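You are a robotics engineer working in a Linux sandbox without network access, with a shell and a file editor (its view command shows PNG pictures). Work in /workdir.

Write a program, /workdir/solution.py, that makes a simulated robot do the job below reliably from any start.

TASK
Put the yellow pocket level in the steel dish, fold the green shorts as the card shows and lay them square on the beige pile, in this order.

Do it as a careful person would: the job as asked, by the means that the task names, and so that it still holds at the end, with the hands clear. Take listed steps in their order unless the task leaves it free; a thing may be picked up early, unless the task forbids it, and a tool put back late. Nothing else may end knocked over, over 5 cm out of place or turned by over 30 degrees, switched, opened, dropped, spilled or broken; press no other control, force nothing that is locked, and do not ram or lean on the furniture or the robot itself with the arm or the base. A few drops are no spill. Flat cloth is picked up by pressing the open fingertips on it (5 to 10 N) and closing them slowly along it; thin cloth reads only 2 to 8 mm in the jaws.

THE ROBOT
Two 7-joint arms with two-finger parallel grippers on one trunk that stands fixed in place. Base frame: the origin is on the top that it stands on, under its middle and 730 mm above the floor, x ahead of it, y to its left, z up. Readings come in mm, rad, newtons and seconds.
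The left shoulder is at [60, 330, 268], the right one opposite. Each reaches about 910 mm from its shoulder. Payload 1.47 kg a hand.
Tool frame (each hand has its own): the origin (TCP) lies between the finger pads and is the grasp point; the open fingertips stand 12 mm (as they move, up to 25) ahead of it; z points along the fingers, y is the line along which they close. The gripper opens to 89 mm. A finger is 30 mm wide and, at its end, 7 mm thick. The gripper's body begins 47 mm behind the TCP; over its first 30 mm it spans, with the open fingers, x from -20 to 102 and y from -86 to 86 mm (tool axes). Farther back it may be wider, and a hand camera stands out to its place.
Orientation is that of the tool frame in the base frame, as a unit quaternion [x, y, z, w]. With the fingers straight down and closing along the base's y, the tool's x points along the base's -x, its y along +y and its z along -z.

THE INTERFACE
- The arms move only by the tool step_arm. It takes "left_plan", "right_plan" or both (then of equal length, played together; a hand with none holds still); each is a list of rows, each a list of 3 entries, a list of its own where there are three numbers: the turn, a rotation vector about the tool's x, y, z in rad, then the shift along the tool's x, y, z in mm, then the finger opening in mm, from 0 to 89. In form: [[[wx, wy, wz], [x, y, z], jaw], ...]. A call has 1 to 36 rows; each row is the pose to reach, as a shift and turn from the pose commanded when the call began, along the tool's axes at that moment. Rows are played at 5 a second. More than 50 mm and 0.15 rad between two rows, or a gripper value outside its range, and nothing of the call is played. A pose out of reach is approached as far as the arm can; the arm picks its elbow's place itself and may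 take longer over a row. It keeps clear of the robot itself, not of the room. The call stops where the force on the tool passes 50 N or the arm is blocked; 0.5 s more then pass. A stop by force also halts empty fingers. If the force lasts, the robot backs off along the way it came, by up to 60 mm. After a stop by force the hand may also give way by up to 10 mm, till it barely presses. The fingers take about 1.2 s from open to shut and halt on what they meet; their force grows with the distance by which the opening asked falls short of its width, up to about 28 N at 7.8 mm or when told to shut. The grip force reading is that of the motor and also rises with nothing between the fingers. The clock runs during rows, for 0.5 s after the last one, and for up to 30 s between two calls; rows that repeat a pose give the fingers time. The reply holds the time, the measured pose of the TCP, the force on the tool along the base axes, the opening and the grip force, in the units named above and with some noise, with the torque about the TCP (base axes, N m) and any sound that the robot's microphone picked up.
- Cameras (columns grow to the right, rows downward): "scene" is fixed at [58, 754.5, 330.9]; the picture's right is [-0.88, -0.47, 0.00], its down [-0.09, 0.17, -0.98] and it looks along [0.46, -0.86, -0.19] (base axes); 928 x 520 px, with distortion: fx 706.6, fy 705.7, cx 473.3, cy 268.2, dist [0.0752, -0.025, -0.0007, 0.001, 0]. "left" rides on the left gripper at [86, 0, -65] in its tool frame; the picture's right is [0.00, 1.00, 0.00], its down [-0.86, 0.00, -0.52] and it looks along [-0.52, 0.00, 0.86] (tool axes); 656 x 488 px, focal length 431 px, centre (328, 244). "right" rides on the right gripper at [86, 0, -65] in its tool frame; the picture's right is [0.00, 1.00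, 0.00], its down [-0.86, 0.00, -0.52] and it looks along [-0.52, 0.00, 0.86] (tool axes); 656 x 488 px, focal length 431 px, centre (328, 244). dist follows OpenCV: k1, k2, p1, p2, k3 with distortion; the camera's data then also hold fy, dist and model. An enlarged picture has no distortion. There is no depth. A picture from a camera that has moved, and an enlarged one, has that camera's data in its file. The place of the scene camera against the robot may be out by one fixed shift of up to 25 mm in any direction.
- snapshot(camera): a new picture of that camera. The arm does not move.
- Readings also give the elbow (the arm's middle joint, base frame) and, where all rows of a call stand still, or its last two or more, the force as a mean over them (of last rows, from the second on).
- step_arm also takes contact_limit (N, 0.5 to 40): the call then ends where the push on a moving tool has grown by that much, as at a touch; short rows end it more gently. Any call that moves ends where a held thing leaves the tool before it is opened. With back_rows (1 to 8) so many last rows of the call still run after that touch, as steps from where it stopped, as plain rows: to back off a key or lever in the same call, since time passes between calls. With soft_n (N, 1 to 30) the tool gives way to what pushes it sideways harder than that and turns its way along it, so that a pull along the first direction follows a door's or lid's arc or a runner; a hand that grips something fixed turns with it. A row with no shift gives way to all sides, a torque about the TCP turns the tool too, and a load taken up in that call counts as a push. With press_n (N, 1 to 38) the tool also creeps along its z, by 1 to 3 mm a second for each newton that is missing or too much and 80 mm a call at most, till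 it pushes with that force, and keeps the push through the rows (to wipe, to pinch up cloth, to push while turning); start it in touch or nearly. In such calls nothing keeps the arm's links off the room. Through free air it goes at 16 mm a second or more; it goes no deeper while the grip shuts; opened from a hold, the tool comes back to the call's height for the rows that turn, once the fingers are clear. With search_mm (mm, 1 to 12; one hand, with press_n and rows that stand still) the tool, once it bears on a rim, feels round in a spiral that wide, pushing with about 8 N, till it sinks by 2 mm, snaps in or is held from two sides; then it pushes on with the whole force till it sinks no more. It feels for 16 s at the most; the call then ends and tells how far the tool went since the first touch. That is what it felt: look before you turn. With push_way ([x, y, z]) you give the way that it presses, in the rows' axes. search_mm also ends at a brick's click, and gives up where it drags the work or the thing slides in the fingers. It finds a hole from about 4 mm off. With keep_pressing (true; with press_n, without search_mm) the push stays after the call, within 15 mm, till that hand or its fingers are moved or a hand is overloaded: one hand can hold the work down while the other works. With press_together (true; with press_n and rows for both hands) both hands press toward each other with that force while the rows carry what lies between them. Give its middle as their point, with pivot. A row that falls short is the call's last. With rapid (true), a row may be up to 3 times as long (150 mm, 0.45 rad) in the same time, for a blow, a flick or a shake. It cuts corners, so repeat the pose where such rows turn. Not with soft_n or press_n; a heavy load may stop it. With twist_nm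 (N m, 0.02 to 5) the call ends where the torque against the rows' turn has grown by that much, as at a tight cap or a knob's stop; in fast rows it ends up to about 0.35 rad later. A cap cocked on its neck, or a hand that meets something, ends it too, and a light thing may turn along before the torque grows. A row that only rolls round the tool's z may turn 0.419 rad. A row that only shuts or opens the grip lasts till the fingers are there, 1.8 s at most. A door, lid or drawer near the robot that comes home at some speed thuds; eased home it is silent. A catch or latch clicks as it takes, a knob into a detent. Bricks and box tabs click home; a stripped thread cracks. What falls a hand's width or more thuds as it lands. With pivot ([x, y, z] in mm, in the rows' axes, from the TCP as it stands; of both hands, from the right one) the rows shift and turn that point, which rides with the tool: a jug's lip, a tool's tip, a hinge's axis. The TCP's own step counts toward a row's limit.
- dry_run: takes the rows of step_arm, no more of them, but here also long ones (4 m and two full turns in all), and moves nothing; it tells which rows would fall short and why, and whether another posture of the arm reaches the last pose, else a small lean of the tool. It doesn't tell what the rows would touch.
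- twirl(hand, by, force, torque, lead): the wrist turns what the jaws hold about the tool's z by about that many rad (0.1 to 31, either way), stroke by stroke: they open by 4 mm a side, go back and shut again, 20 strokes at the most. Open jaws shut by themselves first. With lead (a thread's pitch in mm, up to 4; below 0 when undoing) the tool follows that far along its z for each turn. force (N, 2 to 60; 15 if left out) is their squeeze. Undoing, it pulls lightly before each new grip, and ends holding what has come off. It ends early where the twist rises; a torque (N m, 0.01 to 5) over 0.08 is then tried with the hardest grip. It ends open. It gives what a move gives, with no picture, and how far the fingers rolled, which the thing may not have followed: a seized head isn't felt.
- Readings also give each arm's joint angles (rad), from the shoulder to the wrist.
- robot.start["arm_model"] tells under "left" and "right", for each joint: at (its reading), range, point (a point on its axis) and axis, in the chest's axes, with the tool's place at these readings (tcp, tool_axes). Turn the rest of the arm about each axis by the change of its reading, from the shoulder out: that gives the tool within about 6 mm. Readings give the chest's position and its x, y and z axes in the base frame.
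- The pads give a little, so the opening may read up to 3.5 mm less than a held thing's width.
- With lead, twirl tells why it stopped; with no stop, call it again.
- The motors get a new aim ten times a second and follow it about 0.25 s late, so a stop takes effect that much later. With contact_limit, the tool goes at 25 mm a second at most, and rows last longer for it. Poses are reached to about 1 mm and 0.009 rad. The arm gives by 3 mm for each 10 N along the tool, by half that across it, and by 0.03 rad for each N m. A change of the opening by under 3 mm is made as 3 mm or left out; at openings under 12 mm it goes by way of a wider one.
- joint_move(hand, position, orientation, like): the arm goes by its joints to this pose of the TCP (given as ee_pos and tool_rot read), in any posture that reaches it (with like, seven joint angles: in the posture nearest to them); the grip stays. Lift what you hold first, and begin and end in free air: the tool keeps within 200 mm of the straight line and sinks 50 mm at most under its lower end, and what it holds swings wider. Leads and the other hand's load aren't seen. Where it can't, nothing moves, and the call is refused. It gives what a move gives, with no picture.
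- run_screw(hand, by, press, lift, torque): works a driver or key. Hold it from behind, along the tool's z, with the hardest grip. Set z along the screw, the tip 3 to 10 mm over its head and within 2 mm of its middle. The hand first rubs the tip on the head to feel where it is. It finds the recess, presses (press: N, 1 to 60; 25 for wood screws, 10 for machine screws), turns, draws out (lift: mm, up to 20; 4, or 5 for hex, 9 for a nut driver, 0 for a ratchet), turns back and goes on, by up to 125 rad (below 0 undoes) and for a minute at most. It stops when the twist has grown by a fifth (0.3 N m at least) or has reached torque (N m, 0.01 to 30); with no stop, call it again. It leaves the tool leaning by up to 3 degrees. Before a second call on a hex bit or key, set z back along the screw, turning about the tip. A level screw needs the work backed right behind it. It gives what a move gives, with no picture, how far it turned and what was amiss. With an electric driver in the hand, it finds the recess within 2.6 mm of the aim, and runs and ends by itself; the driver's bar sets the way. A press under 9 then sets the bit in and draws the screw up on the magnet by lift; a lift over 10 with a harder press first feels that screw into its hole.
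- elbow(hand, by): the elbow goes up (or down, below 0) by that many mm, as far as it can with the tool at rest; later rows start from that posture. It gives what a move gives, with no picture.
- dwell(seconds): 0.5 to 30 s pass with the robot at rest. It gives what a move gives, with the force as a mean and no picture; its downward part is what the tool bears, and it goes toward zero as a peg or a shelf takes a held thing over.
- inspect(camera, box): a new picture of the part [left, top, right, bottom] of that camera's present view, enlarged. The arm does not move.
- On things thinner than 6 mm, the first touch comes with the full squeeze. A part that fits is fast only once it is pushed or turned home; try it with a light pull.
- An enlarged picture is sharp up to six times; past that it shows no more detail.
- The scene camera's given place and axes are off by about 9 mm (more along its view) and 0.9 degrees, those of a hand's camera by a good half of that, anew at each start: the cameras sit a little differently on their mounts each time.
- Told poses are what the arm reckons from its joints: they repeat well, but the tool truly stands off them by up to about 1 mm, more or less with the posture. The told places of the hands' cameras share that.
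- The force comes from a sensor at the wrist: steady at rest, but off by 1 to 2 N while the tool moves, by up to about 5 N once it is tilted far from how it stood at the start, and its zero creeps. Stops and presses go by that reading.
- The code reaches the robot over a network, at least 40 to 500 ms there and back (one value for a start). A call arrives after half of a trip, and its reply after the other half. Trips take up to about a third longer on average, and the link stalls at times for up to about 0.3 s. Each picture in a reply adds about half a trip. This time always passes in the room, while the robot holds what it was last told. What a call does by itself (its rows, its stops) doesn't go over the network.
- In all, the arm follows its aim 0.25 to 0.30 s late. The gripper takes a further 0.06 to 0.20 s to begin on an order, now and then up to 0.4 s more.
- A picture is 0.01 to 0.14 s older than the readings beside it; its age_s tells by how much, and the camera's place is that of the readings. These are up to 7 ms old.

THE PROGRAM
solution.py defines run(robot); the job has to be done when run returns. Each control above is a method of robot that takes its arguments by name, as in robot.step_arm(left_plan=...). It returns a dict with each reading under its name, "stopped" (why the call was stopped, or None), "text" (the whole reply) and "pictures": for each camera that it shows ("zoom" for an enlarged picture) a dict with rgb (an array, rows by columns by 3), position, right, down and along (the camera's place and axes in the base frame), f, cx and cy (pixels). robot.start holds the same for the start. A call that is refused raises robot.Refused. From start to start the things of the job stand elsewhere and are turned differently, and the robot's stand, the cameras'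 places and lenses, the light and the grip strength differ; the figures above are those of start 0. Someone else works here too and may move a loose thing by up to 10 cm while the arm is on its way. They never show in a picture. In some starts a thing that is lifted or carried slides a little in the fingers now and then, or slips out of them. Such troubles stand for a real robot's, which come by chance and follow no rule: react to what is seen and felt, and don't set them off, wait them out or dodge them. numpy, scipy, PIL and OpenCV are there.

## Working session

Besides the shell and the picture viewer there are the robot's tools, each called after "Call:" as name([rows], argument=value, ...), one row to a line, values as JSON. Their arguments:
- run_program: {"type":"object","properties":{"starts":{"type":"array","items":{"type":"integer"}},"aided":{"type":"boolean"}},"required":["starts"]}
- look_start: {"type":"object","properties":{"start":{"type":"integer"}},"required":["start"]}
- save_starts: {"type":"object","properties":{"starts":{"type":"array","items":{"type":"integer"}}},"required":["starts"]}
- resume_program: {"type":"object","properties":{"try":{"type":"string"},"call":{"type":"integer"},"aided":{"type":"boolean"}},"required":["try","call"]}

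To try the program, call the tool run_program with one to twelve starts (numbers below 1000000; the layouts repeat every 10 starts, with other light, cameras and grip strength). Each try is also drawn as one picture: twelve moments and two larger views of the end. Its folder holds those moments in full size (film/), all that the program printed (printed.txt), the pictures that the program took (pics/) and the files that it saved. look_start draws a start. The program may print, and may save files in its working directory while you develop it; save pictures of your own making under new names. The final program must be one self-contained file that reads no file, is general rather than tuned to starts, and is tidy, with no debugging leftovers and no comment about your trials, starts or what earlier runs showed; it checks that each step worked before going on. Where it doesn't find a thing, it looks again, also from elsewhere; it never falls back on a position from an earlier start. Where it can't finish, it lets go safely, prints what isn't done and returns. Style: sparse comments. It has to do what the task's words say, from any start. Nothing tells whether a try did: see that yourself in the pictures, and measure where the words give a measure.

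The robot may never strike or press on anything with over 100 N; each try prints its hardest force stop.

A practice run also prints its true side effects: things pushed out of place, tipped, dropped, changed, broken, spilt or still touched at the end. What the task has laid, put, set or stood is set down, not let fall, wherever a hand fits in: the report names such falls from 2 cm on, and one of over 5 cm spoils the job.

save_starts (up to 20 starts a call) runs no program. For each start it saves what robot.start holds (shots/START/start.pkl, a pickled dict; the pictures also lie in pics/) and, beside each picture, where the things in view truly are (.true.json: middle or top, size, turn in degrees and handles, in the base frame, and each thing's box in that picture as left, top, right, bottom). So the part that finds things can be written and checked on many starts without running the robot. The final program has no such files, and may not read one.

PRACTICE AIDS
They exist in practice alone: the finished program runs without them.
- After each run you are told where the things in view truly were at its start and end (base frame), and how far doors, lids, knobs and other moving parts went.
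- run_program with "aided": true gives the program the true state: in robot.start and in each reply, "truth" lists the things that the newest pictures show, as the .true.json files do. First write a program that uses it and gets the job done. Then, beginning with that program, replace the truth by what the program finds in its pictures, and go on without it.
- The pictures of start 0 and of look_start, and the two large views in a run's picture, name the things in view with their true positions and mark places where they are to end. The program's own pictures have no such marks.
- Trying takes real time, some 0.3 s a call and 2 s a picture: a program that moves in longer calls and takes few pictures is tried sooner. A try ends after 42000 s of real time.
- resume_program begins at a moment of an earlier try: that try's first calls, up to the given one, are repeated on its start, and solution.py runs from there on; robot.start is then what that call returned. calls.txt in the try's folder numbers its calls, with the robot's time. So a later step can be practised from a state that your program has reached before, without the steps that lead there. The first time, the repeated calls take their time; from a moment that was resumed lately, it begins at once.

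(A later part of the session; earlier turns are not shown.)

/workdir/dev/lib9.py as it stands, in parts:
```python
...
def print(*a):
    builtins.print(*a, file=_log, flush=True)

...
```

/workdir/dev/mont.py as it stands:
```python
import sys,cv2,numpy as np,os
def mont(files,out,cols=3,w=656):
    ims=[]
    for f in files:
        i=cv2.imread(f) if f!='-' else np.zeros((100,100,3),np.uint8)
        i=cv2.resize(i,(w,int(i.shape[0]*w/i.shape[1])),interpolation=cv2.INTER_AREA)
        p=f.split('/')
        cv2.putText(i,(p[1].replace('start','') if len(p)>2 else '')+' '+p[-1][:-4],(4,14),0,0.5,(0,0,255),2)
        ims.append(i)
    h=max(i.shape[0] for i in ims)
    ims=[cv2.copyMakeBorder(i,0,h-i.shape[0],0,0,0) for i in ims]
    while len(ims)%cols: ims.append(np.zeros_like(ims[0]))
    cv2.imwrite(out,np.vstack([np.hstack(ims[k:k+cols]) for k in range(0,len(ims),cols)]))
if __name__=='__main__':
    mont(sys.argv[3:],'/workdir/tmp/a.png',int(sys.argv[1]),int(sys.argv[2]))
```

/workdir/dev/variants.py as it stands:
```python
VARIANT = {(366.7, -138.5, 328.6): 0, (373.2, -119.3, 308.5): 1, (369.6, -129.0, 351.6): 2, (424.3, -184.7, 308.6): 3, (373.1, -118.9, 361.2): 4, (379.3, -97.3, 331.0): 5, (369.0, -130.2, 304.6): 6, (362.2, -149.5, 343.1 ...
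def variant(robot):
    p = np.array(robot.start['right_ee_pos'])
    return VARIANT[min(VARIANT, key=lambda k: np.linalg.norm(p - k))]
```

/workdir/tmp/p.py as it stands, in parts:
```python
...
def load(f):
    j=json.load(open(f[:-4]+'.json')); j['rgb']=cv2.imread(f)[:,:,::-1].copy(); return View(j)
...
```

```bash
cd /workdir; cat src/f_job.py | head -420
```

```text
# The job

Grip = namedtuple("Grip", "point heading jaw")
SURVEY = (("right", (300, -330)), ("left", (330, 80)), ("left", (300, 560)))
SEARCH = (("right", (200, -200)), ("right", (260, -580)), ("left", (430, 330)), ("left", (200, 680)), ("right", (440, -120)))


def fingertips(jaw):
    """How far the fingertips stand ahead of the TCP."""
    return 25 - 13 * (jaw / OPEN) ** 2


def heap_middle(view):
    heap = shorts_in(view, 30)
    return None if heap is None else middle(heap)


def level_middle(view):
    level = find_level(view)
    return level and level.origin


class Job:
    def __init__(self, robot):
        self.arms = Arms(robot)
        self.site = self.level = self.shorts_at = self.view = None

    def travel(self, goal):
        """Parks the idle hand and takes the others to their goals."""
        idle = {hand: parking(hand) for hand in HANDS if hand not in goal and not self.arms.holds(hand)}
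        self.arms.travel({**idle, **goal})

    def look_down(self, xy, hand=None, height=660, heading=0):
        hand = hand or ("left" if xy[1] > -110 else "right")
        self.travel({hand: (*aimed(at(xy, height), heading), OPEN)})
        self.view = self.arms.look(hand)
        return self.view

    def calibrate(self, hand, xy, locate):
        """Finds how a camera sits on its mount, from one thing seen with the hand turned two ways."""
        views = [self.look_down(xy, hand, 580, heading) for heading in (-SIDE[hand] * 90, 0)]
        places = [locate(view) for view in views]
        if all(place is not None for place in places):
            shift = np.linalg.solve((views[0].R[:2, :2] - views[1].R[:2, :2]).T, places[1] - places[0])
            log("calibrate", hand, shift, places, [v.pos for v in views])  #dev
            if norm(shift) < 18:
                self.arms.camera_shift[hand] += shift

    def survey(self):
        views, card, dish, pile = [], None, None, None
        for hand, xy in SURVEY + SEARCH:
            view = self.look_down(xy, hand)
            views.append(view)
            self.level = self.level or find_level(view)
            pile = pile or find_pile(view)
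            dish = dish or find_dish(view, xy, 330)
            if self.shorts_at is None:
                self.shorts_at = heap_middle(view)
            card = find_card(views[1:]) if len(views) >= len(SURVEY) else None
            if card and dish and pile and self.level and self.shorts_at is not None:
                break
        log("survey", *map(fs, (card, dish, pile, self.level)), self.shorts_at)  #dev
        if not (card and dish and pile):
            raise Trouble("the card, the dish and the pile were not all found")
        self.site = Site(self.arms.chain, card, dish, pile)
        if self.shorts_at is not None:
            self.calibrate("left", np.clip(self.shorts_at, [310, 0], [380, 200]), heap_middle)
        if self.level:
            self.calibrate("right", np.clip(self.level.origin, [290, -450], [400, -150]), level_middle)

    # The level

    def seek(self, find, near, height):
        """Looks for a thing where it was last seen, then all over the table."""
        spots = [(None, np.maximum(near.origin, [260, -900]), height)] if near else []
        for hand, xy, z in spots + [(hand, xy, 660) for hand, xy in SURVEY[:2] + SEARCH]:
            found = find(self.look_down(xy, hand, z), xy)
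            if found:
                return found
        return None

    def level_is_in(self):
        dish = self.seek(lambda view, xy: find_dish(view, xy, 260), self.site.dish, 470)
        if not dish:
            raise Trouble("the dish is not to be seen")
        self.site.dish = dish
        self.level = find_level(self.view) or self.seek(lambda view, xy: find_level(view), self.level, 470)
        if not self.level:
            raise Trouble("the level is not to be seen")
        ends = self.level.out([[32, 0], [-32, 0]])
        log("level", fs(self.level), "dish", fs(dish), dish.beyond(ends, DISH)); tr(self, "level", "dish")  #dev
        return (dish.beyond(ends, DISH) < -2).all()

    def level_grip(self, heading):
        """The grip nearest the level's middle with both fingers on its side of the dish's rim, and the height for it."""
        level, dish = self.level, self.site.dish
        heading = min((level.yaw, level.yaw + 180), key=lambda h: abs(wrap(h - heading)))
        outside = np.sign(dish.beyond(level.origin, DISH))
        best = 6.0, Grip(level.origin, heading, 44), 47.0
        for shift in (0, 12, -12, 24, -24):
            for jaw in (48, 32):
                pads = [(shift + x, side * (jaw / 2 + y)) for x in (-15, 0, 15) for y in (0, 7) for side in (1, -1)]
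                room = min((outside * dish.beyond(level.out(pads), DISH)).min(), 14) + 0.1 * (jaw - abs(shift))
                if room > best[0]:
                    best = room, Grip(level.out([shift, 0]), heading, jaw), 29.0
        return best[1:]

    def level_way(self, hand, grip, z):
        """The goals that lift the level, carry it over the dish and set it down."""
        dish, shift = self.site.dish, (grip.point - self.level.origin) @ way(grip.heading)
        headings = sorted(dish.yaw + np.array([0, 180, 90, -90]),
                          key=lambda h: abs(self.arms.chain[hand].spin(dish.origin, h)) + 400 * abs(way(h) @ dish.axes[1]))
        for heading in headings:
            spot = dish.origin + shift * way(heading)
            goals = [{hand: (at(grip.point, z + 51),)}, {hand: (at(spot, z + 51), tool(heading))}, {hand: (at(spot, z + 3),)}]
            if self.arms.reaches({hand: (at(grip.point, z), tool(grip.heading))}, *goals):
                return goals
        raise Trouble("the hand can't take the level to the dish")

    def over_level(self):
        """Brings a hand over the level from where it can take it to the dish."""
        chains, level = self.arms.chain, self.level
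        for hand in sorted(HANDS, key=lambda h: max(norm(f.origin - chains[h].shoulder[:2]) for f in (level, self.site.dish))):
            for heading in sorted((level.yaw, level.yaw + 180), key=lambda h: abs(chains[hand].spin(level.origin, h))):
                grip, z = self.level_grip(heading)
                with suppress(Trouble):
                    self.hover({hand: grip._replace(jaw=OPEN)}, 130)
                    self.level_way(hand, grip, z)
                    return hand, heading
        raise Trouble("no hand reaches the level")

    def move_level(self):
        arms = self.arms
        for _ in range(4):
            hand, heading = self.over_level()
            seen, before = find_level(arms.look(hand)), self.level
            if not seen:
                return
            self.level = seen
            if norm(seen.origin - before.origin) < 20:
                break
        grip, z = self.level_grip(heading)
        lift, across, down = self.level_way(hand, grip, z)
        if not arms.go({hand: (at(grip.point, 64), tool(grip.heading), grip.jaw)}, hold=1):
            return
        arms.lower(hand, z, 6)
        if arms.pos(hand)[2] < z + 8:
            arms.go({hand: (None, None, 0)}, hold=1)
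        note(self, "level gripped")  #dev
        if 12 < arms.gap(hand) < 38 and arms.holds(hand):
            arms.go(lift, across, step=30, hold=1)
            if arms.gap(hand) > 12:
                arms.lower(hand, down[hand][0][2], 4)
            self.level = Frame(arms.pos(hand), 0)
        note(self, "level carried")  #dev
        arms.go({hand: (None, None, max(arms.gap(hand), 18) + 14)}, {hand: (arms.pos(hand) + [0, 0, 60],)})

    def put_level(self):
        for _ in range(6):
            if self.level_is_in():
                return
            self.move_level()
        if not self.level_is_in():
            raise Trouble("the level won't go into the dish")

    # Handling cloth

    def hover(self, grips, height=170):
        self.travel({hand: (at(grip.point, height), tool(grip.heading), grip.jaw) for hand, grip in grips.items()})
        if not self.arms.ready_for({hand: (at(grip.point, self.site.floor(grip.point) + 28),) for hand, grip in grips.items()}):
            raise Trouble("the hands can't get down to their grips")

    def hover_any(self, choices, height=170):
        """Goes to the first of several sets of grips that the hands can get to."""
        for grips in choices:
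            with suppress(Trouble):
                self.hover(grips, height)
                return grips
        raise Trouble("the hands can't get to their grips")

    def touch(self, grips, press, thick=0):
        """Sets the fingertips down on cloth."""
        arms = self.arms
        low = {hand: (at(g.point, self.site.floor(g.point) + fingertips(g.jaw) + 11 + thick), tool(g.heading), g.jaw) for hand, g in grips.items()}
        arms.go({hand: (p + [0, 0, 48], R, jaw) for hand, (p, R, jaw) in low.items()}, low)
        if GHOST: return  #dev
        for _ in range(3):
            arms.play({hand: [(*arms.told[hand], g.jaw)] * 3 for hand, g in grips.items()}, press_n=press)
            note(self, "touch")  #dev
            if all(arms.force(hand)[2] > 0.6 * press for hand in grips):
                break

    def pinch(self, grips, press=8, thick=0):
        arms = self.arms
        for _ in range(2):
            self.touch(grips, press, thick)
            rows = {}
            for hand, grip in grips.items():
                p, R = arms.told[hand]
                jaws = [*np.linspace(grip.jaw, 14, 8)[1:], 0, 0, 0]
                rows[hand] = [(p + 0.6 * (k % 2 == 0) * R[:, 0], R, jaw) for k, jaw in enumerate(jaws)]
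                if not V.get("quick", 1): rows[hand] = [(p, R, jaw) for jaw in [*np.linspace(grip.jaw, 0, 6)[1:], 0]]  #dev
            if GHOST: arms.play(rows); return  #dev
            arms.play(rows, press_n=press)
            note(self, "pinched")  #dev
            grips = {hand: grip for hand, grip in grips.items() if not arms.holds(hand)}
            if not grips:
                return
            arms.go({hand: (arms.pos(hand) + [0, 0, 45],) for hand in grips})
            grips = {hand: grip._replace(jaw=min(grip.jaw + 14, OPEN)) for hand, grip in grips.items()}
            press += 2
        raise Trouble("the fingers caught no cloth")

    def handiest(self, grip):
        """A grip for either hand and either way round, the easiest first."""
        choices = []
        for hand in HANDS:
            chain = self.arms.chain[hand]
            for spin in (chain.spin(grip.point, grip.heading + flip) for flip in (0, 180)):
                heading = chain.bearing(grip.point) + spin
                effort = self.site.effort(grip.point[None], np.zeros(1), {hand: (0, 0, 50, heading)})[0]
                choices.append((effort + abs(spin) / 200, {hand: grip._replace(heading=heading)}))
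        return [grips for _, grips in sorted(choices, key=lambda choice: choice[0])]

    def stroke(self, grip, shift, press, by=0.0, thick=0):
        """Slides cloth along under the fingertips."""
        arms = self.arms
        (hand, grip), = self.hover_any(self.handiest(grip), 120).items()
        self.touch({hand: grip}, press, thick)
        arms.go({hand: (arms.pos(hand) + at(shift, 0), tool(grip.heading + by))}, step=12, hold=1, **pressing(press))
        note(self, "stroked")  #dev
        arms.go({hand: (arms.pos(hand) + [0, 0, 45],)})

    def goals(self, frame, stations):
        arms = self.arms
        goals = [{hand: (at(frame.out(s[:2]), s[2]), tool(frame.yaw + s[3])) for hand, s in station.items()} for station in stations]
        if any(arms.pos(hand)[2] < 100 < goal[0][2] for hand, goal in goals[0].items()):
            goals.insert(0, {hand: (at(arms.pos(hand), max(arms.pos(hand)[2], 115)),) for hand in goals[0]})
        return goals

    def room_for(self, lay, frames=None):
        """The best frame in which the arms can carry out a lay."""
        tried = []
        for frame in frames or self.site.places(lay):
            if self.arms.reaches(*self.goals(frame, lay.stations)):
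                return frame
            tried.append(frame)
        return tried[0]

    def carry(self, frame, stations, step=44):
        arms, goals = self.arms, self.goals(frame, stations)
        reached = arms.go(*goals, step=step, hold=1)
        note(self, "carried")  #dev
        if not all(arms.holds(hand) for hand in stations[0]):
            raise Trouble("the cloth slipped out of the fingers")
        if not reached and any(norm(arms.pos(hand) - goal[0]) > 40 for hand, goal in goals[-1].items()):
            raise Trouble("the hands were held up")

    def spacing(self):
        return norm(self.arms.pos("left") - self.arms.pos("right"))

    def hang_and_lay(self, make_lay, span, most, step):
        """Lifts the cloth with both hands, draws them apart till it is taut, and lays it down."""
        frame = self.room_for(make_lay(most))
        self.carry(frame, make_lay(span).stations[:1])
        while span < most:
            tension = (self.arms.force("right") - self.arms.force("left")) @ unit(self.arms.pos("left") - self.arms.pos("right")) / 2
            if tension > 1.1:
                break
            span = min(span + step, most)
            self.carry(frame, make_lay(span).stations[:1])
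        glance(self)  #dev
        self.carry(frame, make_lay(span).stations[1:2], 36)
        self.carry(frame, make_lay(span).stations[2:], 40)
        return frame

    def release(self, hands, jaw=44):
        arms = self.arms
        arms.go({hand: (None, None, jaw) for hand in hands}, {hand: (arms.pos(hand) - 60 * arms.told[hand][1][:, 2],) for hand in hands}, step=30)

    def let_go(self):
        """Sets down whatever the hands hold, over free table, and lifts them."""
        arms = self.arms
        holding = [hand for hand in HANDS if arms.holds(hand)]
        if holding and self.site and any(arms.pos(hand)[2] > 120 for hand in holding):
            with suppress(Trouble):
                self.travel({})
                self.carry(self.room_for(loose_lay(holding)), loose_lay(holding).stations, 30)
        if holding:
            self.release(holding)
        arms.go({hand: (at(arms.pos(hand), max(arms.pos(hand)[2], SAFE)), None, OPEN) for hand in HANDS})

    def outline_below(self, xy, hand=None, height=680, z=6):
        outline = shorts_in(self.look_down(xy, hand, height), z)
        outline = ghost_outline(self, outline)  #dev
        if outline is None:
            raise Trouble("the shorts are not where they should be")
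        return outline

    def whole_outline(self, xy, z=6, height=680):
        """Looks at the shorts till all of them are in view."""
        for spot in (xy, *(xy for _, xy in SURVEY + SEARCH)):
            for _ in range(3):
                outline = shorts_in(self.look_down(np.clip(spot, [170, -600], [420, 700]), None, height), z)
                outline = ghost_outline(self, outline)  #dev
                if outline is None:
                    break
                self.shorts_at = spot = middle(outline)
                if self.view.shows(outline, z).mean() > 0.97:
                    break
            if outline is not None:
                return outline
        raise Trouble("the shorts are not to be seen")

    # Spreading

    def corner_grips(self, hand, corner):
        """Grips on a corner, the handiest first."""
        point, ahead, behind = corner
        if abs(ahead @ behind) < 0.6:
            grips = [Grip(point + 22 * edge + 18 * side * perp(edge), angle(edge), 54) for edge, side in ((ahead, 1), (behind, -1))]
        else:
            inward = unit(perp(ahead) - perp(behind) + ahead + behind)
            grips = [Grip(point + 27 * inward, angle(inward) + flip, 46) for flip in (0, 180)]
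        return sorted(grips, key=lambda grip: abs(self.arms.chain[hand].spin(grip.point, grip.heading)))

    def closer_look(self, hand, corner):
        outline = shorts_in(self.arms.look(hand), 5, 2000)
        if GHOST: return corner  #dev
        seen = outline is not None and corner_near(outline, corner.point)
        if not seen:
            raise Trouble("the corner is no longer there")
        log("   corner", hand, corner.point, "->", seen.point, "%.0f" % np.degrees(np.arccos(seen.ahead @ seen.behind)))  #dev
        return seen

    def take_corner(self, hand, corner):
        heading = self.hover_any({hand: grip} for grip in self.corner_grips(hand, corner))[hand].heading
        grips = self.corner_grips(hand, self.closer_look(hand, corner))
        self.pinch({hand: min(grips, key=lambda grip: abs(wrap(grip.heading - heading)))})

    def untangle(self, outline):
        """Hanging by one corner brings out the next: from the waist to one hem, then to the other, and back to the waist."""
        site = self.site
        corners = [outermost(outline, direction) for direction in (0, 40, -40, 90, -90, 180)]
        corner = next((c for c in corners if site.clear(c.point)), corners[0])
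        hand = "left" if corner.point[1] > -230 else "right"
        self.take_corner(hand, corner)
        for _ in range(3):
            other, side = OTHER[hand], SIDE[hand]
            frame = self.room_for(trail_lay(hand))
            self.carry(frame, trail_lay(hand).stations)
            ghost(self, "T", frame, side)  #dev
            outline = self.outline_below(frame.out([0, -side * 70]), other, 480)
            keep(self, "T", outline)  #dev
            self.take_corner(other, outermost(outline, frame.yaw - side * 90))
            frame = self.hang_and_lay(lambda span: diagonal_lay(hand, span), min(self.spacing(), 480), 480, 40)
            self.release([hand])
            ghost(self, "B", frame, side)  #dev
            outline = self.outline_below(frame.out([-190, side * 40]), hand, 620)
            keep(self, "B", outline)  #dev
            if find_waist(outline, frame.yaw + 180):
                self.release([other])
                return middle(outline)
            corner = outermost(outline, frame.yaw + 180 - side * 30)
            x, y = frame.into(corner.point)
            if x < -160 and side * y > -40 and site.clear(corner.point):
                self.take_corner(hand, corner)
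                frame = self.hang_and_lay(hem_lay, min(self.spacing(), 480), 480, 40)
                self.release(HANDS)
                ghost(self, "H", frame)  #dev
                return frame.out([230, 0])
            hand = other
        raise Trouble("no hem corner came free")

    def waist_grips(self, corners):
        """Grips on the two ends of the waistband, with each camera toward the other hand."""
        chord, grips = unit(corners[1].point - corners[0].point), []
        for corner, edge, side in ((corners[0], corners[0].ahead, 1), (corners[1], corners[1].behind, -1)):
            edge = edge if side * edge @ chord > 0.75 else side * chord
            grips.append(Grip(corner.point + 22 * edge + V.get("winset", 22) * side * perp(edge), angle(edge), 56))
        return grips

    def lay_by_waist(self, corners):
        hands = HANDS if corners[0].point[1] > corners[1].point[1] else HANDS[::-1]
        self.hover(dict(zip(hands, self.waist_grips(corners))))
        corners = [self.closer_look(hand, corner) for hand, corner in zip(hands, corners)]
        self.pinch(dict(zip(hands, self.waist_grips(corners))))
        frame = self.hang_and_lay(waist_lay, min(self.spacing(), 310) - 10, 335, 12)
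        self.release(HANDS)
        ghost(self, "C", frame)  #dev
        return frame

    def spread(self):
        """Returns a frame on the waistband of the flat shorts, and their inner hem corners in it."""
        outline = self.whole_outline(self.shorts_at)
        keep(self, "A", outline)  #dev
        for _ in range(6):
            waist = next(filter(None, (find_waist(outline, direction) for direction in (0, -35, 35, 180))), None)
            if not waist or not all(self.site.clear(corner.point) for corner in waist):
                outline = self.whole_outline(self.untangle(outline))
                keep(self, "H", outline)  #dev
                continue
            frame = self.lay_by_waist(waist)
            outline = self.whole_outline(frame.out([-235, 0]))
            keep(self, "C", outline)  #dev
            waist = find_waist(outline, frame.yaw)
            if waist:
                body = Frame((waist[0].point + waist[1].point) / 2, angle(waist[1].point - waist[0].point) - 90)
                hems = inner_hems(self.view, body)
                hems = ghost_hems(hems)  #dev
                widths = np.abs([span_at(body.into(outline), x) for x in (-200, -330)])
                log("spread", fs(body), "area %.0f" % area(outline), "widths", widths.ravel(), "hems", None if hems is None else hems.ravel())  #dev
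                if hems is not None and area(outline) > 185000 and widths.min() > 180:
                    return body, hems
        raise Trouble("the shorts won't lie flat")

    # Folding
```

```bash
cd /workdir; sed -n 420,520p src/f_job.py; cat src/z_dev.py; cat src/variants.py; cat dev/mkvar.py; cat tmp/p.py
```

```text
    def leg_on_leg(self, body, hems):
        """Lifts the shorts by their centre line, so that the legs hang together, and lays them down so."""
        for _ in range(2):
            (x_left, y_left), (x_right, y_right) = hems
            if y_left - y_right < 40 and abs(x_left - x_right) < 14:
                break
            side = 1 if x_left > x_right else -1
            short, long = hems[::side]
            start, end = body.out(short + [32, side * 32]), body.out(long + [32, side * 48])
            self.stroke(Grip(start, body.yaw, 20), end - start, V.get("slide", 5))
            self.hover({"left": Grip(body.out(long + [30, 0]), body.yaw, OPEN)}, 210)
            hems = inner_hems(self.arms.look("left"), body, long[1] + side * 8)
            hems = ghost_hems(hems, True); log("   hems", None if hems is None else hems.ravel())  #dev
            if hems is None:
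                raise Trouble("the hems have got out of shape")
        hem = body.out([hems[:, 0].max() + 24, hems[:, 1].mean()])
        grips = {"left": Grip(hem, body.yaw, np.clip(hems[0, 1] - hems[1, 1] + 48, 60, OPEN)), "right": Grip(body.out([-V.get("cinset", 26), 0]), body.yaw + 180, 48)}
        self.hover(grips, 120)
        self.pinch(grips)
        frame = self.hang_and_lay(centre_lay, self.spacing() + 10, 450, 14)
        self.release(HANDS)
        ghost(self, "D", frame)  #dev
        return frame

    def halve(self, frame):
        """Lifts the shorts along the second fold and lays them down with the waist on top."""
        outline = self.whole_outline(frame.out([-10, -110]), 8, 620)
        edge = folded_edge(outline, frame.yaw)
        local = edge.into(outline)
        length, width = -local[:, 0].min(), -span_at(local, -275)[0]
        keep(self, "D", outline); log("leg on leg", fs(edge), "length %.0f width %.0f area %.0f" % (length, width, area(outline)), np.array([span_at(local, x) for x in (-30, -150, -275, -400)]).ravel())  #dev
        if not (440 < length < 535 and 215 < width < 295 and 95000 < area(outline) < 135000):
            raise Trouble("the legs don't lie on each other")
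        left, right = np.array([-V.get("line", 266), -26.0]), np.array([-V.get("line", 266) - V.get("skew", 8), 42 - width])
        grips = {hand: Grip(edge.out(point), edge.yaw + 90, V.get("djaw", 76)) for hand, point in zip(HANDS, (left, right))}
        self.hover(grips, 120)
        self.pinch(grips, 9, 6)
        lay = half_lay(np.array([25, -31]) + right - left)
        frame, stations = self.room_for(lay, self.site.landings()), lay.stations
        self.carry(frame, stations[:2], 36)
        glance(self)  #dev
        self.carry(frame, stations[2:], 40)
        self.release(HANDS)
        ghost(self, "F", frame)  #dev
        return frame

    def folded_pose(self, guess, z):
        outline = self.whole_outline(guess.out(middle(FOLDED)), z, 560)
        frame, miss = fitted(FOLDED, outline, guess)
        keep(self, "F", outline, frame.out(FOLDED), self.site.pile.out(FOLDED), z=z); log("folded", fs(frame), "miss %.1f" % miss, "own", np.array(misfit(outline, frame)), "pile", fs(self.site.pile), np.array(misfit(outline, self.site.pile)), "offset", self.site.pile.into(frame.origin), "box", frame.into(outline).min(0), frame.into(outline).max(0))  #dev
        if miss > 14:
            raise Trouble("the folded shorts are out of shape")
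        return frame, outline

    def pile_up(self, frame):
        arms, site = self.arms, self.site
        site.pile = find_pile(self.look_down(site.pile.out(middle(FOLDED)), "left", 560 + PILE_TOP)) or site.pile
        frame, outline = self.folded_pose(frame, 12)
        grip, frames = site.drag(frame)
        edge = span_at(frame.into(outline), grip[0])[1]
        deep, jaw, tilt = V.get("deep", 46), V.get("deep", 46) + 12, V.get("tilt", 40)
        grips = {"left": Grip(frame.out([grip[0], edge - deep + jaw / 2]), frame.yaw, jaw)}
        self.hover(grips, 120)
        self.pinch(grips, 9, 12)
        held = [grip[0], edge - deep + 10 + 0.4 * tilt]
        poses = [{"left": (at(f.out(held), V.get("high", 84)), swung(tool(f.yaw), way(f.yaw - 90), tilt))} for f in frames[::2]]
        arms.go(*poses, step=24, hold=1)
        note(self, "dragged"); glance(self)  #dev
        if not arms.holds("left"):
            raise Trouble("the cloth slipped out of the fingers")
        arms.go({"left": (at(arms.pos("left"), 72),)}, {"left": (at(arms.pos("left"), 78), None, 40)})
        self.release(["left"], 46)
        ghost(self, "F", site.pile)  #dev
        frame, outline = self.folded_pose(site.pile, PILE_TOP + 12)
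        experiments(self, frame, outline, grip)  #dev

    def fold(self):
        for _ in range(ATTEMPTS):
            try:
                return self.pile_up(self.halve(self.leg_on_leg(*self.spread())))
            except (Trouble, self.arms.robot.Refused) as why:
                print("Starting the shorts over:", why)
                log("TROUBLE", why)  #dev
                self.let_go()
        raise Trouble("the shorts are not folded neatly on the pile")


def run(robot):
    setup(robot)  #dev
    job = Job(robot)
    try:
        job.survey()
        job.put_level()
        job.fold()
        job.put_level()
    except (Trouble, robot.Refused) as why:
        print("Not done:", why)
    job.let_go()


# ---- development overlay
import time, builtins, traceback
np.set_printoptions(precision=1, suppress=True, linewidth=220)
GHOST = False
ATTEMPTS = 2
LIMIT = 9000
V = {}
T0 = time.time()
_log = open("log.txt", "w")
STATE = {"n": 0, "ghost": None, "truth": None, "slid": False}

def log(*a):
    builtins.print(*a, file=_log, flush=True)

def fs(f):
    return "None" if f is None else "(%.0f,%.0f,%.1f)" % (*f.origin, f.yaw)

def note(job, tag):
    A = job.arms
    log("  ", tag, "t=%.1f real=%.0f" % (A.last["time_s"], time.time() - T0), *["| %s %s g%.1f F%s" % (h[0], A.measured(h)[0].round().astype(int).tolist(), A.gap(h), A.force(h).round(1).tolist()) for h in HANDS if A.jaw[h] < 88 or tag == "touch" and A.pos(h)[2] < 100])

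def tr(job, *names):
    for t in STATE["truth"] or []:
        if any(n in t["name"] for n in names):
            log("      T", t["name"][:12], *["%s=%s" % (k, str(t[k]).replace(".0", "").replace(" ", "")) for k in ("centre", "top", "yaw", "own_corners", "top_z", "lies_open") if k in t])

def _look(self, hand):
    r = self.robot.snapshot(camera=hand)
    STATE["truth"] = r.get("truth")
    return View(r["pictures"][hand], self.camera_shift[hand])
Arms.look = _look

def keep(job, tag, outline, *marks, z=6):
    STATE["n"] += 1
    v = job.view
    c = v.on_level(np.array([v.c]), z)[0]
    half, mm = (260, 0.8) if tag == "F" else (360, 1.1)
    s = np.arange(half, -half, -mm)
    U, W = np.meshgrid(s, s, indexing="ij")
    px = v.pixel(np.dstack([c[0] + U, c[1] + W, np.full_like(U, z)])).astype(np.float32)
    im = cv2.remap(v.rgb, px[..., 0], px[..., 1], cv2.INTER_LINEAR)[:, :, ::-1].copy()
    for m, col in zip(marks, ((255, 80, 0), (0, 0, 255))):
        cv2.polylines(im, [((half - (m - c))[:, ::-1] / mm).round().astype(np.int32)], True, col, 1)
    cv2.imwrite("k%02d%s.png" % (STATE["n"], tag), im)
    log("== k%02d%s t=%.1f real=%.0f area %.0f" % (STATE["n"], tag, job.arms.last["time_s"], time.time() - T0, area(outline)))
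    tr(job, "green", *(["beige"] if tag == "F" else []))
    if time.time() - T0 > LIMIT and tag in "AHT":
        raise Trouble("time limit")

def glance(job):
    if not GHOST:
        STATE["truth"] = job.arms.robot.snapshot(camera="scene").get("truth"); tr(job, "green")

def pressing(press):
    return {} if GHOST else {"press_n": press}

def ghost_floor(arms, hand):
    return 125 if GHOST and STATE.get("cloth") else -99

def ghost(job, kind, frame, side=1):
    if not GHOST: return
    P = {"T": [(0, -side * 130), (90, side * 30), (90, side * 300), (-90, side * 300), (-90, side * 30)],
         "B": [(20, side * 260), (-150, side * 240), (-320, side * 158), (-230, -side * 30), (-100, -side * 60), (-100, -side * 240), (20, -side * 260)],
         "H": [(445, 175), (220, 235), (0, 180), (0, -180), (220, -235), (445, -175)],
         "C": [(25, 178), (-200, 240), (-410, 245), (-435, 35), (-230, 0), (-435, -35), (-410, -245), (-200, -240), (25, -178)],
         "D": [(-240, 20), (-250, -250), (0, -232), (250, -160), (250, 20)], "F": FOLDED}[kind]
    P = resampled(frame.out(np.array(P, float)))
    STATE["ghost"] = P if area(P) > 0 else P[::-1]

def ghost_outline(job, outline):
    STATE["cloth"] = True
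    return STATE["ghost"] if GHOST and STATE["ghost"] is not None else outline

def ghost_hems(hems, after=False):
    return np.array([[-455., 8 if after else 35], [-450, -8 if after else -35]]) if GHOST else hems

def side_look(job, frame):
    A = job.arms
    c = frame.out([120, -130])
    eye = at(frame.out([120, -520]), 190)
    along = unit(at(c, 45) - eye); top = unit([0, 0, 1] - along * along[2])
    R = np.array([top, np.cross(along, top), along]).T @ turn("y", CAMERA_TILT)
    glance(job)

def experiments(job, frame, outline, grip):
    if GHOST: return
    site, A = job.site, job.arms
    z = PILE_TOP + 12
    glance(job)
    for kind in V.get("after", ""):
        if kind == "n":
            off = site.pile.out(DRAG_CENTRE) - frame.out(DRAG_CENTRE)
            by = wrap(site.pile.yaw - frame.yaw)
            d = unit(off) @ frame.axes.T
            spot = DRAG_CENTRE + V.get("lead", 70) * d
            shift = site.pile.out(spot) - frame.out(spot)
            heading = min((angle(off), angle(off) + 180), key=lambda h: abs(A.chain["left"].spin(frame.out(spot), h)))
            log("NUDGE at", spot, "by", shift @ frame.axes.T, "%.1f" % by, "press", V.get("npress", 5))
            job.stroke(Grip(frame.out(spot), heading, OPEN), shift, V.get("npress", 5), by, 14)
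        if kind == "p":
            for spot, h in (([grip[0], -28], 90), ([25, -40], 0), ([20, -215], 0), ([240, -50], 0), ([235, -150], 0)):
                log("PAT", spot)
                g = {"left": Grip(frame.out(spot), frame.yaw + h, 16)}
                A.go({"left": (at(A.pos("left"), min(A.pos("left")[2], 400)),)}); job.hover(g, 130) if A.pos("left")[2] > 200 else A.go({"left": (at(g["left"].point, 125), tool(g["left"].heading))})
                job.touch(g, 4, 16)
                A.go({"left": (at(A.pos("left"), 125),)}); glance(job)
        frame, outline = job.folded_pose(frame, z)

def setup(robot):
    V.update(variant(robot))
    log("variant", V)
    if GHOST:
        Arms.holds = lambda self, hand: self.jaw[hand] == 0
    inner = Job.fold
    def fold(self):
        try: return inner(self)
        except (Trouble, robot.Refused) as e: log("END", e); raise
        except Exception: log(traceback.format_exc()); raise
    Job.fold = fold

VARIANT = {(68.8, -730.4, 336.9, 457.0, -73.0, 235.4): {'quick': 1, 'deep': 46, 'tilt': 40, 'after': 'np'}, (370.0, -129.1, 300.7, 373.9, 272.8, 359.6): {'quick': 1, 'deep': 46, 'tilt': 0, 'after': 'np'}, (426.0, -181.2, 267.6, 427.4, 179.2, 288.1): {'quick': 0, 'deep': 46, 'tilt': 40, 'after': 'pn'}, (435.1, -235.9, 339.5, 441.7, 137.9, 273.0): {'quick': 1, 'deep': 38, 'tilt': 40, 'after': 'np', 'ramp': 60}, (425.5, -182.9, 305.3, 355.5, 164.8, 334.5): {'quick': 1, 'deep': 38, 'tilt': 0, 'after': 'pn'}, (368.6, -133.9, 329.4, 404.3, 225.5, 269.9): {'quick': 0, 'deep': 60, 'tilt': 40, 'after': 'np', 'npress': 3}, (441.6, -138.8, 274.2, 431.7, 165.8, 296.8): {'quick': 1, 'deep': 60, 'tilt': 0, 'after': 'np', 'npress': 3, 'ramp': 60}, (405.2, -224.0, 300.6, 445.1, 126.7, 279.8): {'quick': 1, 'deep': 46, 'tilt': 40, 'after':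 'pn', 'high': 70}, (428.5, -476.6, 280.4, 532.7, 6.3, 301.0): {'quick': 1, 'deep': 46, 'tilt': 0, 'after': 'np', 'high': 70}, (338.8, -197.1, 355.0, 440.5, 143.6, 269.9): {'quick': 0, 'deep': 38, 'tilt': 40, 'after': 'np', 'ramp': 60, 'npress': 8}, (381.8, -88.1, 288.6, 415.0, 205.0, 286.5): {'quick': 1, 'deep': 60, 'tilt': 40, 'after': 'pn', 'npress': 8}, (397.6, -236.8, 287.2, 427.1, 178.7, 299.9): {'quick': 1, 'deep': 46, 'tilt': 20, 'after': 'np', 'high': 100}}
def variant(robot):
    p = np.r_[robot.start['right_ee_pos'], robot.start['left_ee_pos']]
    k = min(VARIANT, key=lambda k: np.linalg.norm(p - k))
    return VARIANT[k] if np.linalg.norm(p - k) < 3 else {}
import pickle, numpy as np
def make(table):
    d={}
    for s,v in table.items():
        st=pickle.load(open(f'/workdir/shots/{s}/start.pkl','rb'))
        d[tuple(np.round(list(st['right_ee_pos'])+list(st['left_ee_pos']),1).tolist())]=v
    K=np.array(list(d)); D=np.linalg.norm(K[:,None]-K,axis=-1)+np.eye(len(K))*1e3
    print('closest',D.min(), len(d))
    open('/workdir/src/variants.py','w').write("\nVARIANT = %r\ndef variant(robot):\n    p = np.r_[robot.start['right_ee_pos'], robot.start['left_ee_pos']]\n    k = min(VARIANT, key=lambda k: np.linalg.norm(p - k))\n    return VARIANT[k] if np.linalg.norm(p - k) < 3 else {}\n"%d)
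log=print; V={}
import sys,json,glob,time
exec(open('/workdir/src/a_geo.py').read()); exec(open('/workdir/src/b_see.py').read()); exec(open('/workdir/src/c_cloth.py').read())
np.set_printoptions(precision=1,suppress=True,linewidth=200)
def load(f):
    j=json.load(open(f[:-4]+'.json')); j['rgb']=cv2.imread(f)[:,:,::-1].copy(); return View(j)
def survey(k):
    return [load(f) for f in sorted(glob.glob(f'/workdir/runs/010_start{20+k}/pics/0*t.png')) if '000_' not in f]
def truth(k):
    T={}
    for t in json.load(open(f'/workdir/runs/010_start{20+k}/truth.json')):
        for e in t or []:
            if 'centre' in e or e['name'] not in T: T.setdefault(e['name'],e); T[e['name']]=e if 'centre' in e else T[e['name']]
    return T
def rect(view, centre, theta, half, mm, z=8.0):
    s = np.arange(half, -half, -mm)
    U, V = np.meshgrid(s, s, indexing="ij")
    P = np.array(centre[:2]) + U[..., None] * way(theta) + V[..., None] * way(theta + 90)
    px = view.pixel(np.dstack([P, np.full_like(U, z)])).astype(np.float32)
    return cv2.remap(view.rgb, px[..., 0], px[..., 1], cv2.INTER_LINEAR)[:,:,::-1].copy()
def fs(f): return 'None' if f is None else '(%.0f,%.0f,%.1f)'%(*f.origin,f.yaw)
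```

```bash
cd /workdir; ls runs | tail -15; head -40 runs/026_start120/log.txt | cut -c1-260; ls runs/026_start120 runs/026_start120/pics | head -60
```

```text
024_start41
024_start48
024_start49
026_start120
026_start121
026_start122
026_start123
026_start124
026_start125
026_start126
026_start127
026_start128
026_start129
026_start131
026_start132
variant {'quick': 1, 'deep': 46, 'tilt': 40, 'after': 'np'}
   q ('r', [0, -44, 0, 98, 0, 111, 0])
   dish score 0.094
   q ('l', [64, -28, 3, 96, -27, 98, 59])
   pile miss 2.2
   q ('l', [-77, -32, 1, 98, 32, 104, -65])
survey (594,121,-4.5) (416,-602,155.0) (215,402,-4.0) (283,-400,145.4) [ 338.  -126.3]
   q ('l', [31, -27, 0, 110, 26, 80, -59])
   q ('l', [67, -21, 2, 105, -28, 86, 69])
calibrate left [-12.  -10.4] [array([ 325.5, -116.9]), array([ 327.1, -139.3])] [array([336.9,  -1. , 579.5]), array([338.8,   0.3, 579.9])]
   q ('r', [-44, -21, -4, 97, 24, 125, -127])
   q ('r', [-36, -54, -1, 119, 14, 103, -31])
calibrate right [2.1 3.3] [array([ 276.9, -399.1]), array([ 282.2, -400.3])] [array([ 289.3, -400. ,  579.9]), array([ 312.8, -408.5,  566.6])]
   q ('r', [-52, -28, 0, 129, 28, 62, -62])
   dish score 0.123
   q ('r', [-38, -61, 0, 139, 13, 96, -34])
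level (278,-402,145.5) dish (404,-610,155.0) [191.3 132.3]
      T yellow pocke centre=[279,-401,16] yaw=145
      T steel dish centre=[407,-601,10] yaw=-113
   q ('r', [-18, -45, 0, 171, 0, 55, 16])
   level gripped t=47.3 real=134 | r [271, -397, 29] g18.0 F[0.0, 0.1, -0.2]
   !! stopped in row 1 (right hand): the force on the tool changed by as much as was asked; the commanded pose now lies on the row's line, as far along as the tool got
   level carried t=52.2 real=152 | r [406, -610, 64] g18.0 F[0.1, -0.2, -0.5]
   q ('r', [-54, -28, -1, 129, 28, 63, -64])
   dish score 0.101
level (413,-615,156.6) dish (412,-678,155.0) [6.6 8.4]
      T yellow pocke centre=[415,-614,16] yaw=156
      T steel dish top=[412,-678,4] yaw=-114
      T steel dish centre=[412,-678,10] yaw=-114
   q ('r', [-39, 5, 0, 129, 0, 47, -16])
   level gripped t=65.9 real=193 | r [407, -611, 47] g18.0 F[-0.1, 0.2, -0.1]
   level carried t=70.5 real=210 | r [412, -678, 51] g18.0 F[-0.3, 0.1, 0.6]
   q ('r', [-57, -16, -2, 118, 29, 64, -69])
   dish score 0.103
level (416,-682,155.6) dish (412,-678,155.0) [-38.8 -27.2]
      T yellow pocke centre=[419,-682,20] yaw=155
      T steel dish top=[412,-678,4] yaw=-114
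      T steel dish centre=[412,-678,10] yaw=-114
   q ('r', [58, -32, 2, 96, -26, 99, 52])
== k01A t=79.4 real=242 area 57949
runs/026_start120:
calls.txt
film
film.png
k01A.png
k02T.png
k03B.png
k04H.png
k05T.png
k06B.png
k07H.png
k08C.png
k09T.png
k10B.png
k11H.png
k12C.png
k13A.png
log.txt
pics
printed.txt
solution.py

runs/026_start120/pics:
000_left.json
000_left.png
000_right.json
000_right.png
000_scene.json
000_scene.png
006_right.json
006_right.png
010_left.json
010_left.png
012_left.json
012_left.png
015_left.json
015_left.png
017_left.json
017_left.png
021_right.json
021_right.png
024_right.json
024_right.png
026_right.json
026_right.png
028_right.json
028_right.png
034_right.json
034_right.png
046_right.json
046_right.png
052_right.json
052_right.png
064_right.json
064_right.png
067_right.json
067_right.png
073_left.json
073_left.png
082_right.json
```

```bash
cd /workdir; grep -h "^survey" runs/026_start12*/log.txt; grep -h "beige" runs/026_start12[1-9]/log.txt | head -5; cat shots/121/pics/000_scene.true.json 2>/dev/null | head -c 2500; ls shots/121 shots/121/pics; ls tmp | head -50
```

```text
survey (594,121,-4.5) (416,-602,155.0) (215,402,-4.0) (283,-400,145.4) [ 338.  -126.3]
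survey (528,523,5.5) (142,-178,10.0) (107,761,-4.5) (374,-77,138.6) [307.7 203.6]
survey (623,397,-3.5) (276,-318,25.0) (238,673,-14.0) (343,-125,86.8) [340.7  60.8]
survey (615,466,3.0) (324,-252,90.0) (243,671,-7.5) (231,-92,153.8) [304.9  61.7]
survey (555,518,3.0) (384,-210,165.0) (24,688,23.3) (243,-117,55.0) [302.3 207.3]
survey (636,449,-1.0) (194,-112,25.0) (182,657,17.2) (418,-164,71.7) [340.5  59.6]
survey (566,531,-2.0) (322,-276,160.0) (78,766,-7.8) (280,-72,36.5) [310.4  66.8]
survey (620,506,-4.0) (346,-240,115.0) (191,681,-4.0) (206,-185,12.6) [370.9 175.9]
survey (605,196,0.0) (398,-318,0.0) (229,463,0.9) (144,-176,45.3) [341.2 -32.3]
survey (654,-403,3.0) (316,-278,10.0) (157,653,9.2) (55,-173,144.0) [326.4  54.1]
      T folded beige centre=[326,499,24] yaw=-104
      T folded beige centre=[355,509,24] yaw=-98
      T folded beige centre=[182,597,24] yaw=-98
      T folded beige centre=[182,597,24] yaw=-98
      T folded beige centre=[182,597,24] yaw=-98
{"time_s": 0.0, "things": [{"name": "yellow pocket level", "centre": [373.0, -72.0, 16.0], "size": [80.0, 18.0, 31.0], "yaw": -42.0, "tilt": 0, "foot_top_z": [0.0, 31.0], "box": [493, 269, 510, 291]}, {"name": "steel dish", "top": [140.0, -159.0, 4.0], "size": [94.0, 124.0], "yaw": -80.0}, {"name": "green work shorts", "centre": [303.0, 218.0, 27.0], "corners": [[460.0, 167.0, 4.0], [391.0, 342.0, 2.0], [174.0, 279.0, 65.0], [279.0, 76.0, 11.0]], "top_z": 97.0, "own_corners": [[271.0, 243.0, 1.0], [242.0, 140.0, 1.0], [433.0, 172.0, 2.0], [341.0, 286.0, 1.0]], "lies_open": 0.24, "neck": [395.0, 318.0, 1.0], "box": [386, 290, 515, 354]}, {"name": "steel dish", "centre": [140.0, -159.0, 10.0], "size": [100.0, 130.0, 20.0], "yaw": -80.0, "tilt": 0, "foot_top_z": [0.0, 20.0], "box": [576, 276, 628, 300]}, {"name":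 "folding card", "centre": [542.0, 535.0, 130.0], "size": [420.0, 161.0, 259.0], "yaw": -85.0, "tilt": 0, "foot_top_z": [0.0, 259.0], "box": [114, 199, 359, 426]}]}shots/121:
pics
start.pkl

shots/121/pics:
000_left.json
000_left.png
000_left.true.json
000_right.json
000_right.png
000_right.true.json
000_scene.json
000_scene.png
000_scene.true.json
B.png
C.png
a.png
b.png
b0.png
b1.png
b2.png
c.png
card.py
d.png
e1.py
ed.py
f.png
g.py
log.txt
m0.png
m1.png
o.py
p.py
plan.py
q.py
r.py
rm.py
sites.pkl
t1.py
t10.py
t2.py
t3.py
t4.py
t5.py
```

```bash
cd /workdir; python3 dev/mont.py 2 800 runs/026_start121/pics/000_scene.png runs/026_start124/pics/000_scene.png $(ls runs/026_start121/pics/*left.png | sed -n 3p) $(ls runs/026_start123/pics/*left.png | sed -n 3p)
```

```text
(no output)
```

View /workdir/tmp/a.png

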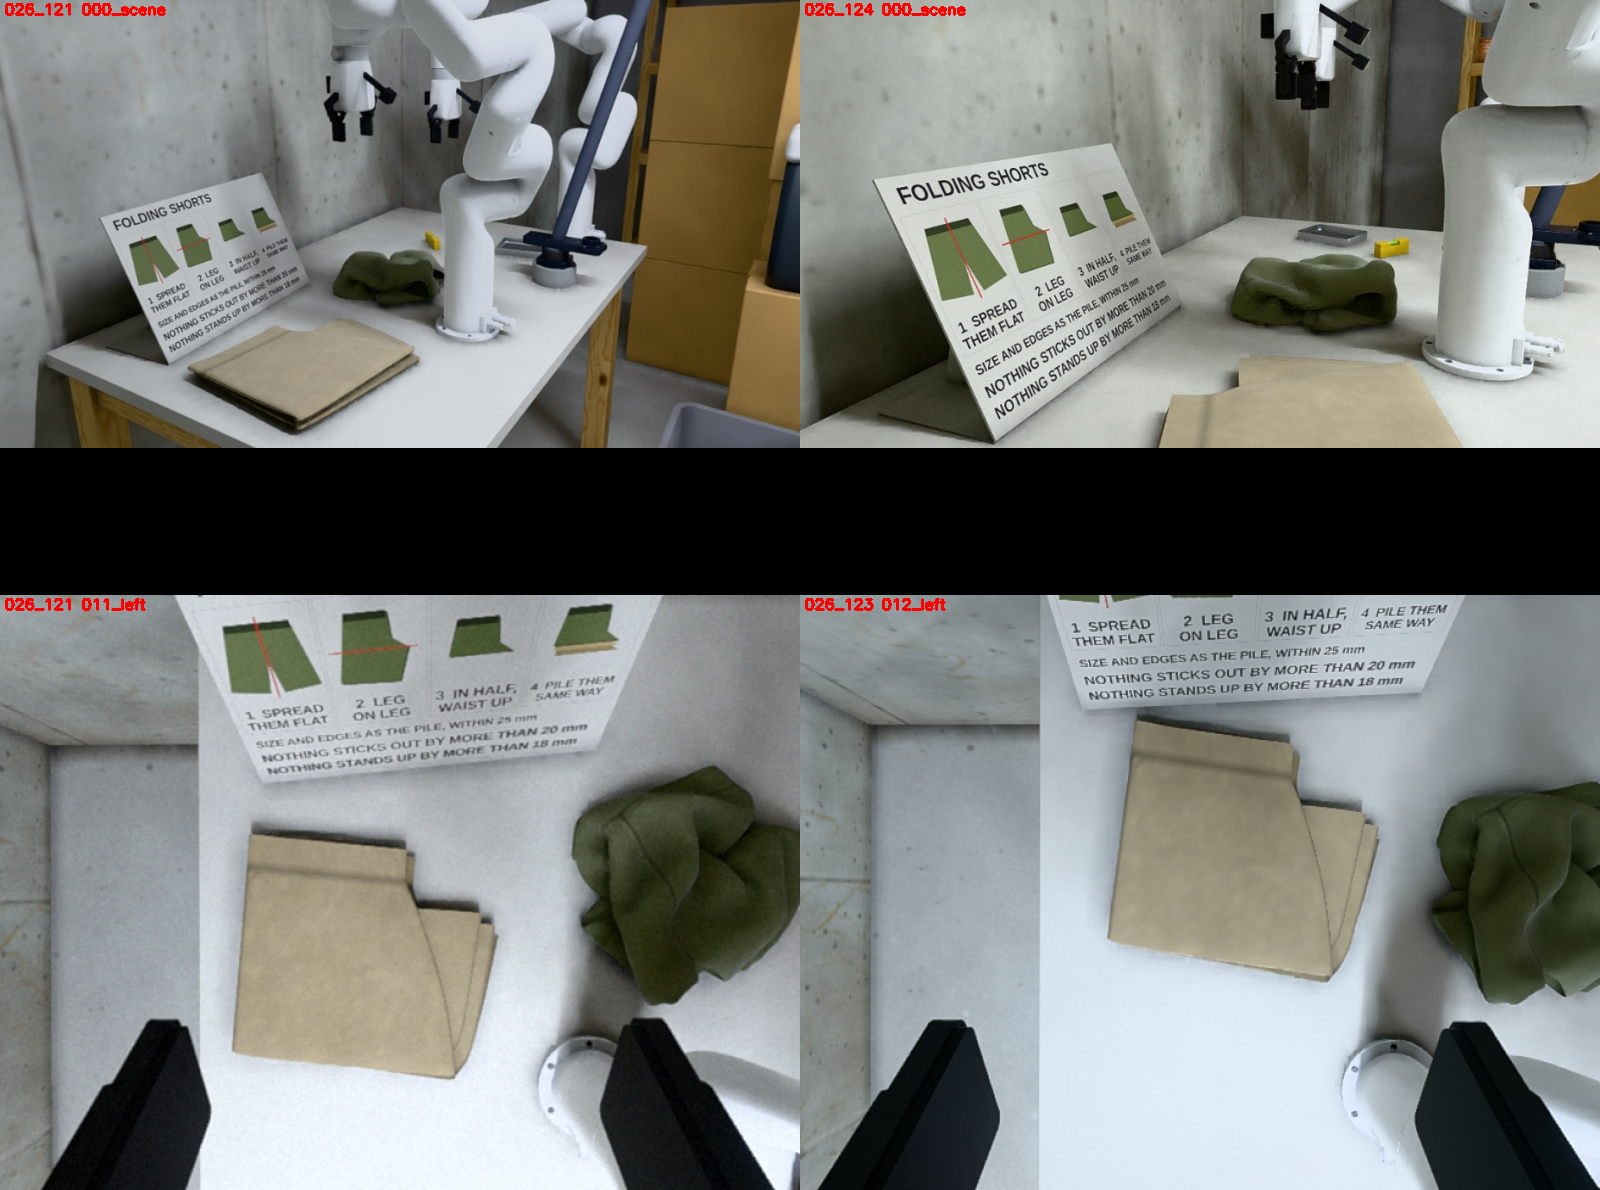

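```bash
cd /workdir; for s in 122 123 126 127 128 129 131 132; do echo == $s; head -1 runs/026_start$s/log.txt; grep -h "beige" runs/026_start$s/log.txt | uniq; done; python3 - <<'E'
import json,glob
for f in sorted(glob.glob('/workdir/shots/12[34]/pics/000_scene.true.json')):
    for t in json.load(open(f))['things']:
        if 'beige' in t['name'] or 'pile' in t['name']: print(f[-30:],t)
E
cat tmp/plan.py | head -40
```

```text
== 122
variant {'quick': 0, 'deep': 46, 'tilt': 40, 'after': 'pn'}
      T folded beige centre=[326,499,24] yaw=-104
== 123
variant {'quick': 1, 'deep': 38, 'tilt': 40, 'after': 'np', 'ramp': 60}
      T folded beige centre=[355,509,24] yaw=-98
== 126
variant {'quick': 1, 'deep': 60, 'tilt': 0, 'after': 'np', 'npress': 3, 'ramp': 60}
      T folded beige centre=[182,597,24] yaw=-98
== 127
variant {'quick': 1, 'deep': 46, 'tilt': 40, 'after': 'pn', 'high': 70}
== 128
variant {'quick': 1, 'deep': 46, 'tilt': 0, 'after': 'np', 'high': 70}
== 129
variant {'quick': 0, 'deep': 38, 'tilt': 40, 'after': 'np', 'ramp': 60, 'npress': 8}
      T folded beige centre=[306,526,24] yaw=-85
== 131
variant {'quick': 1, 'deep': 60, 'tilt': 40, 'after': 'pn', 'npress': 8}
      T folded beige centre=[226,611,24] yaw=-96
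== 132
variant {'quick': 1, 'deep': 46, 'tilt': 20, 'after': 'np', 'high': 100}
exec(open('/workdir/tmp/p.py').read())
import pickle
V={}; log=print
exec(open('/workdir/src/d_arms.py').read()); exec(open('/workdir/src/e_site.py').read())
st=pickle.load(open('/workdir/shots/6/start.pkl','rb'))
chain={h:Chain(st,h) for h in HANDS}
import os
if os.path.exists('/workdir/tmp/sites.pkl'): sites=pickle.load(open('/workdir/tmp/sites.pkl','rb'))
else:
    sites=[]
    for k in range(10):
        vs=survey(k)[:3]
        pile=find_pile(vs[2]) or find_pile(vs[1]); card=find_card(vs[1:]); dish=find_dish(vs[0],(300,-330),330)
        sites.append([(f.origin,f.yaw) for f in (card,dish,pile)])
    pickle.dump(sites,open('/workdir/tmp/sites.pkl','wb'))
S=4.1
def px(p): p=np.asarray(p,float); return np.stack([(800-p[...,1])/S,(740-p[...,0])/S],-1).round().astype(np.int32)
def boxp(f,size): return f.out(np.array([[1,1],[1,-1],[-1,-1],[-1,1]])*np.array(size[:2])/2)
def base(site,k):
    im=np.full((int(800/S),int(1500/S),3),255,np.uint8)
    cv2.fillPoly(im,[px(boxp(site.card,CARD))],(90,90,90)); cv2.fillPoly(im,[px(boxp(site.dish,DISH))],(150,150,150)); cv2.fillPoly(im,[px(site.pile.out(FOLDED))],(120,190,220))
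    for c in ((0,0),(60,330),(60,-330)): cv2.circle(im,px(c).tolist(),int(62/S),(90,90,90),-1)
    cv2.rectangle(im,(0,0),im.shape[1::-1],(0,0,0),1); cv2.putText(im,'L%d'%k,(3,15),0,0.5,(0,0,255),1)
    return im
def draw(im,f,lay):
    cv2.polylines(im,[px(f.out(cv2.convexHull(np.float32(lay.cloth))[:,0]))],True,(0,150,0),1)
    for h,col in (('left',(255,0,0)),('right',(0,0,255))):
        P=[f.out(s[h][:2]) for s in lay.stations if h in s]
        if P: cv2.polylines(im,[px(np.array(P))],False,col,1); cv2.circle(im,px(P[-1]).tolist(),3,col,-1)
        if h in lay.then: cv2.circle(im,px(f.out(lay.then[h][:2])).tolist(),6,col,1)
    return im

src=open('/workdir/src/e_site.py').read().split('\n')
over0=over
def why(site,lay,f):
    global over
    rec={}
    def over(v,l,s):
        r=over0(v,l,s); key=(sys._getframe(1).f_lineno,l,s); rec[key]=rec.get(key,0)+float(np.max(r)); return r
    site.cost(lay,f.origin[None],np.array([f.yaw])); over=over0
```

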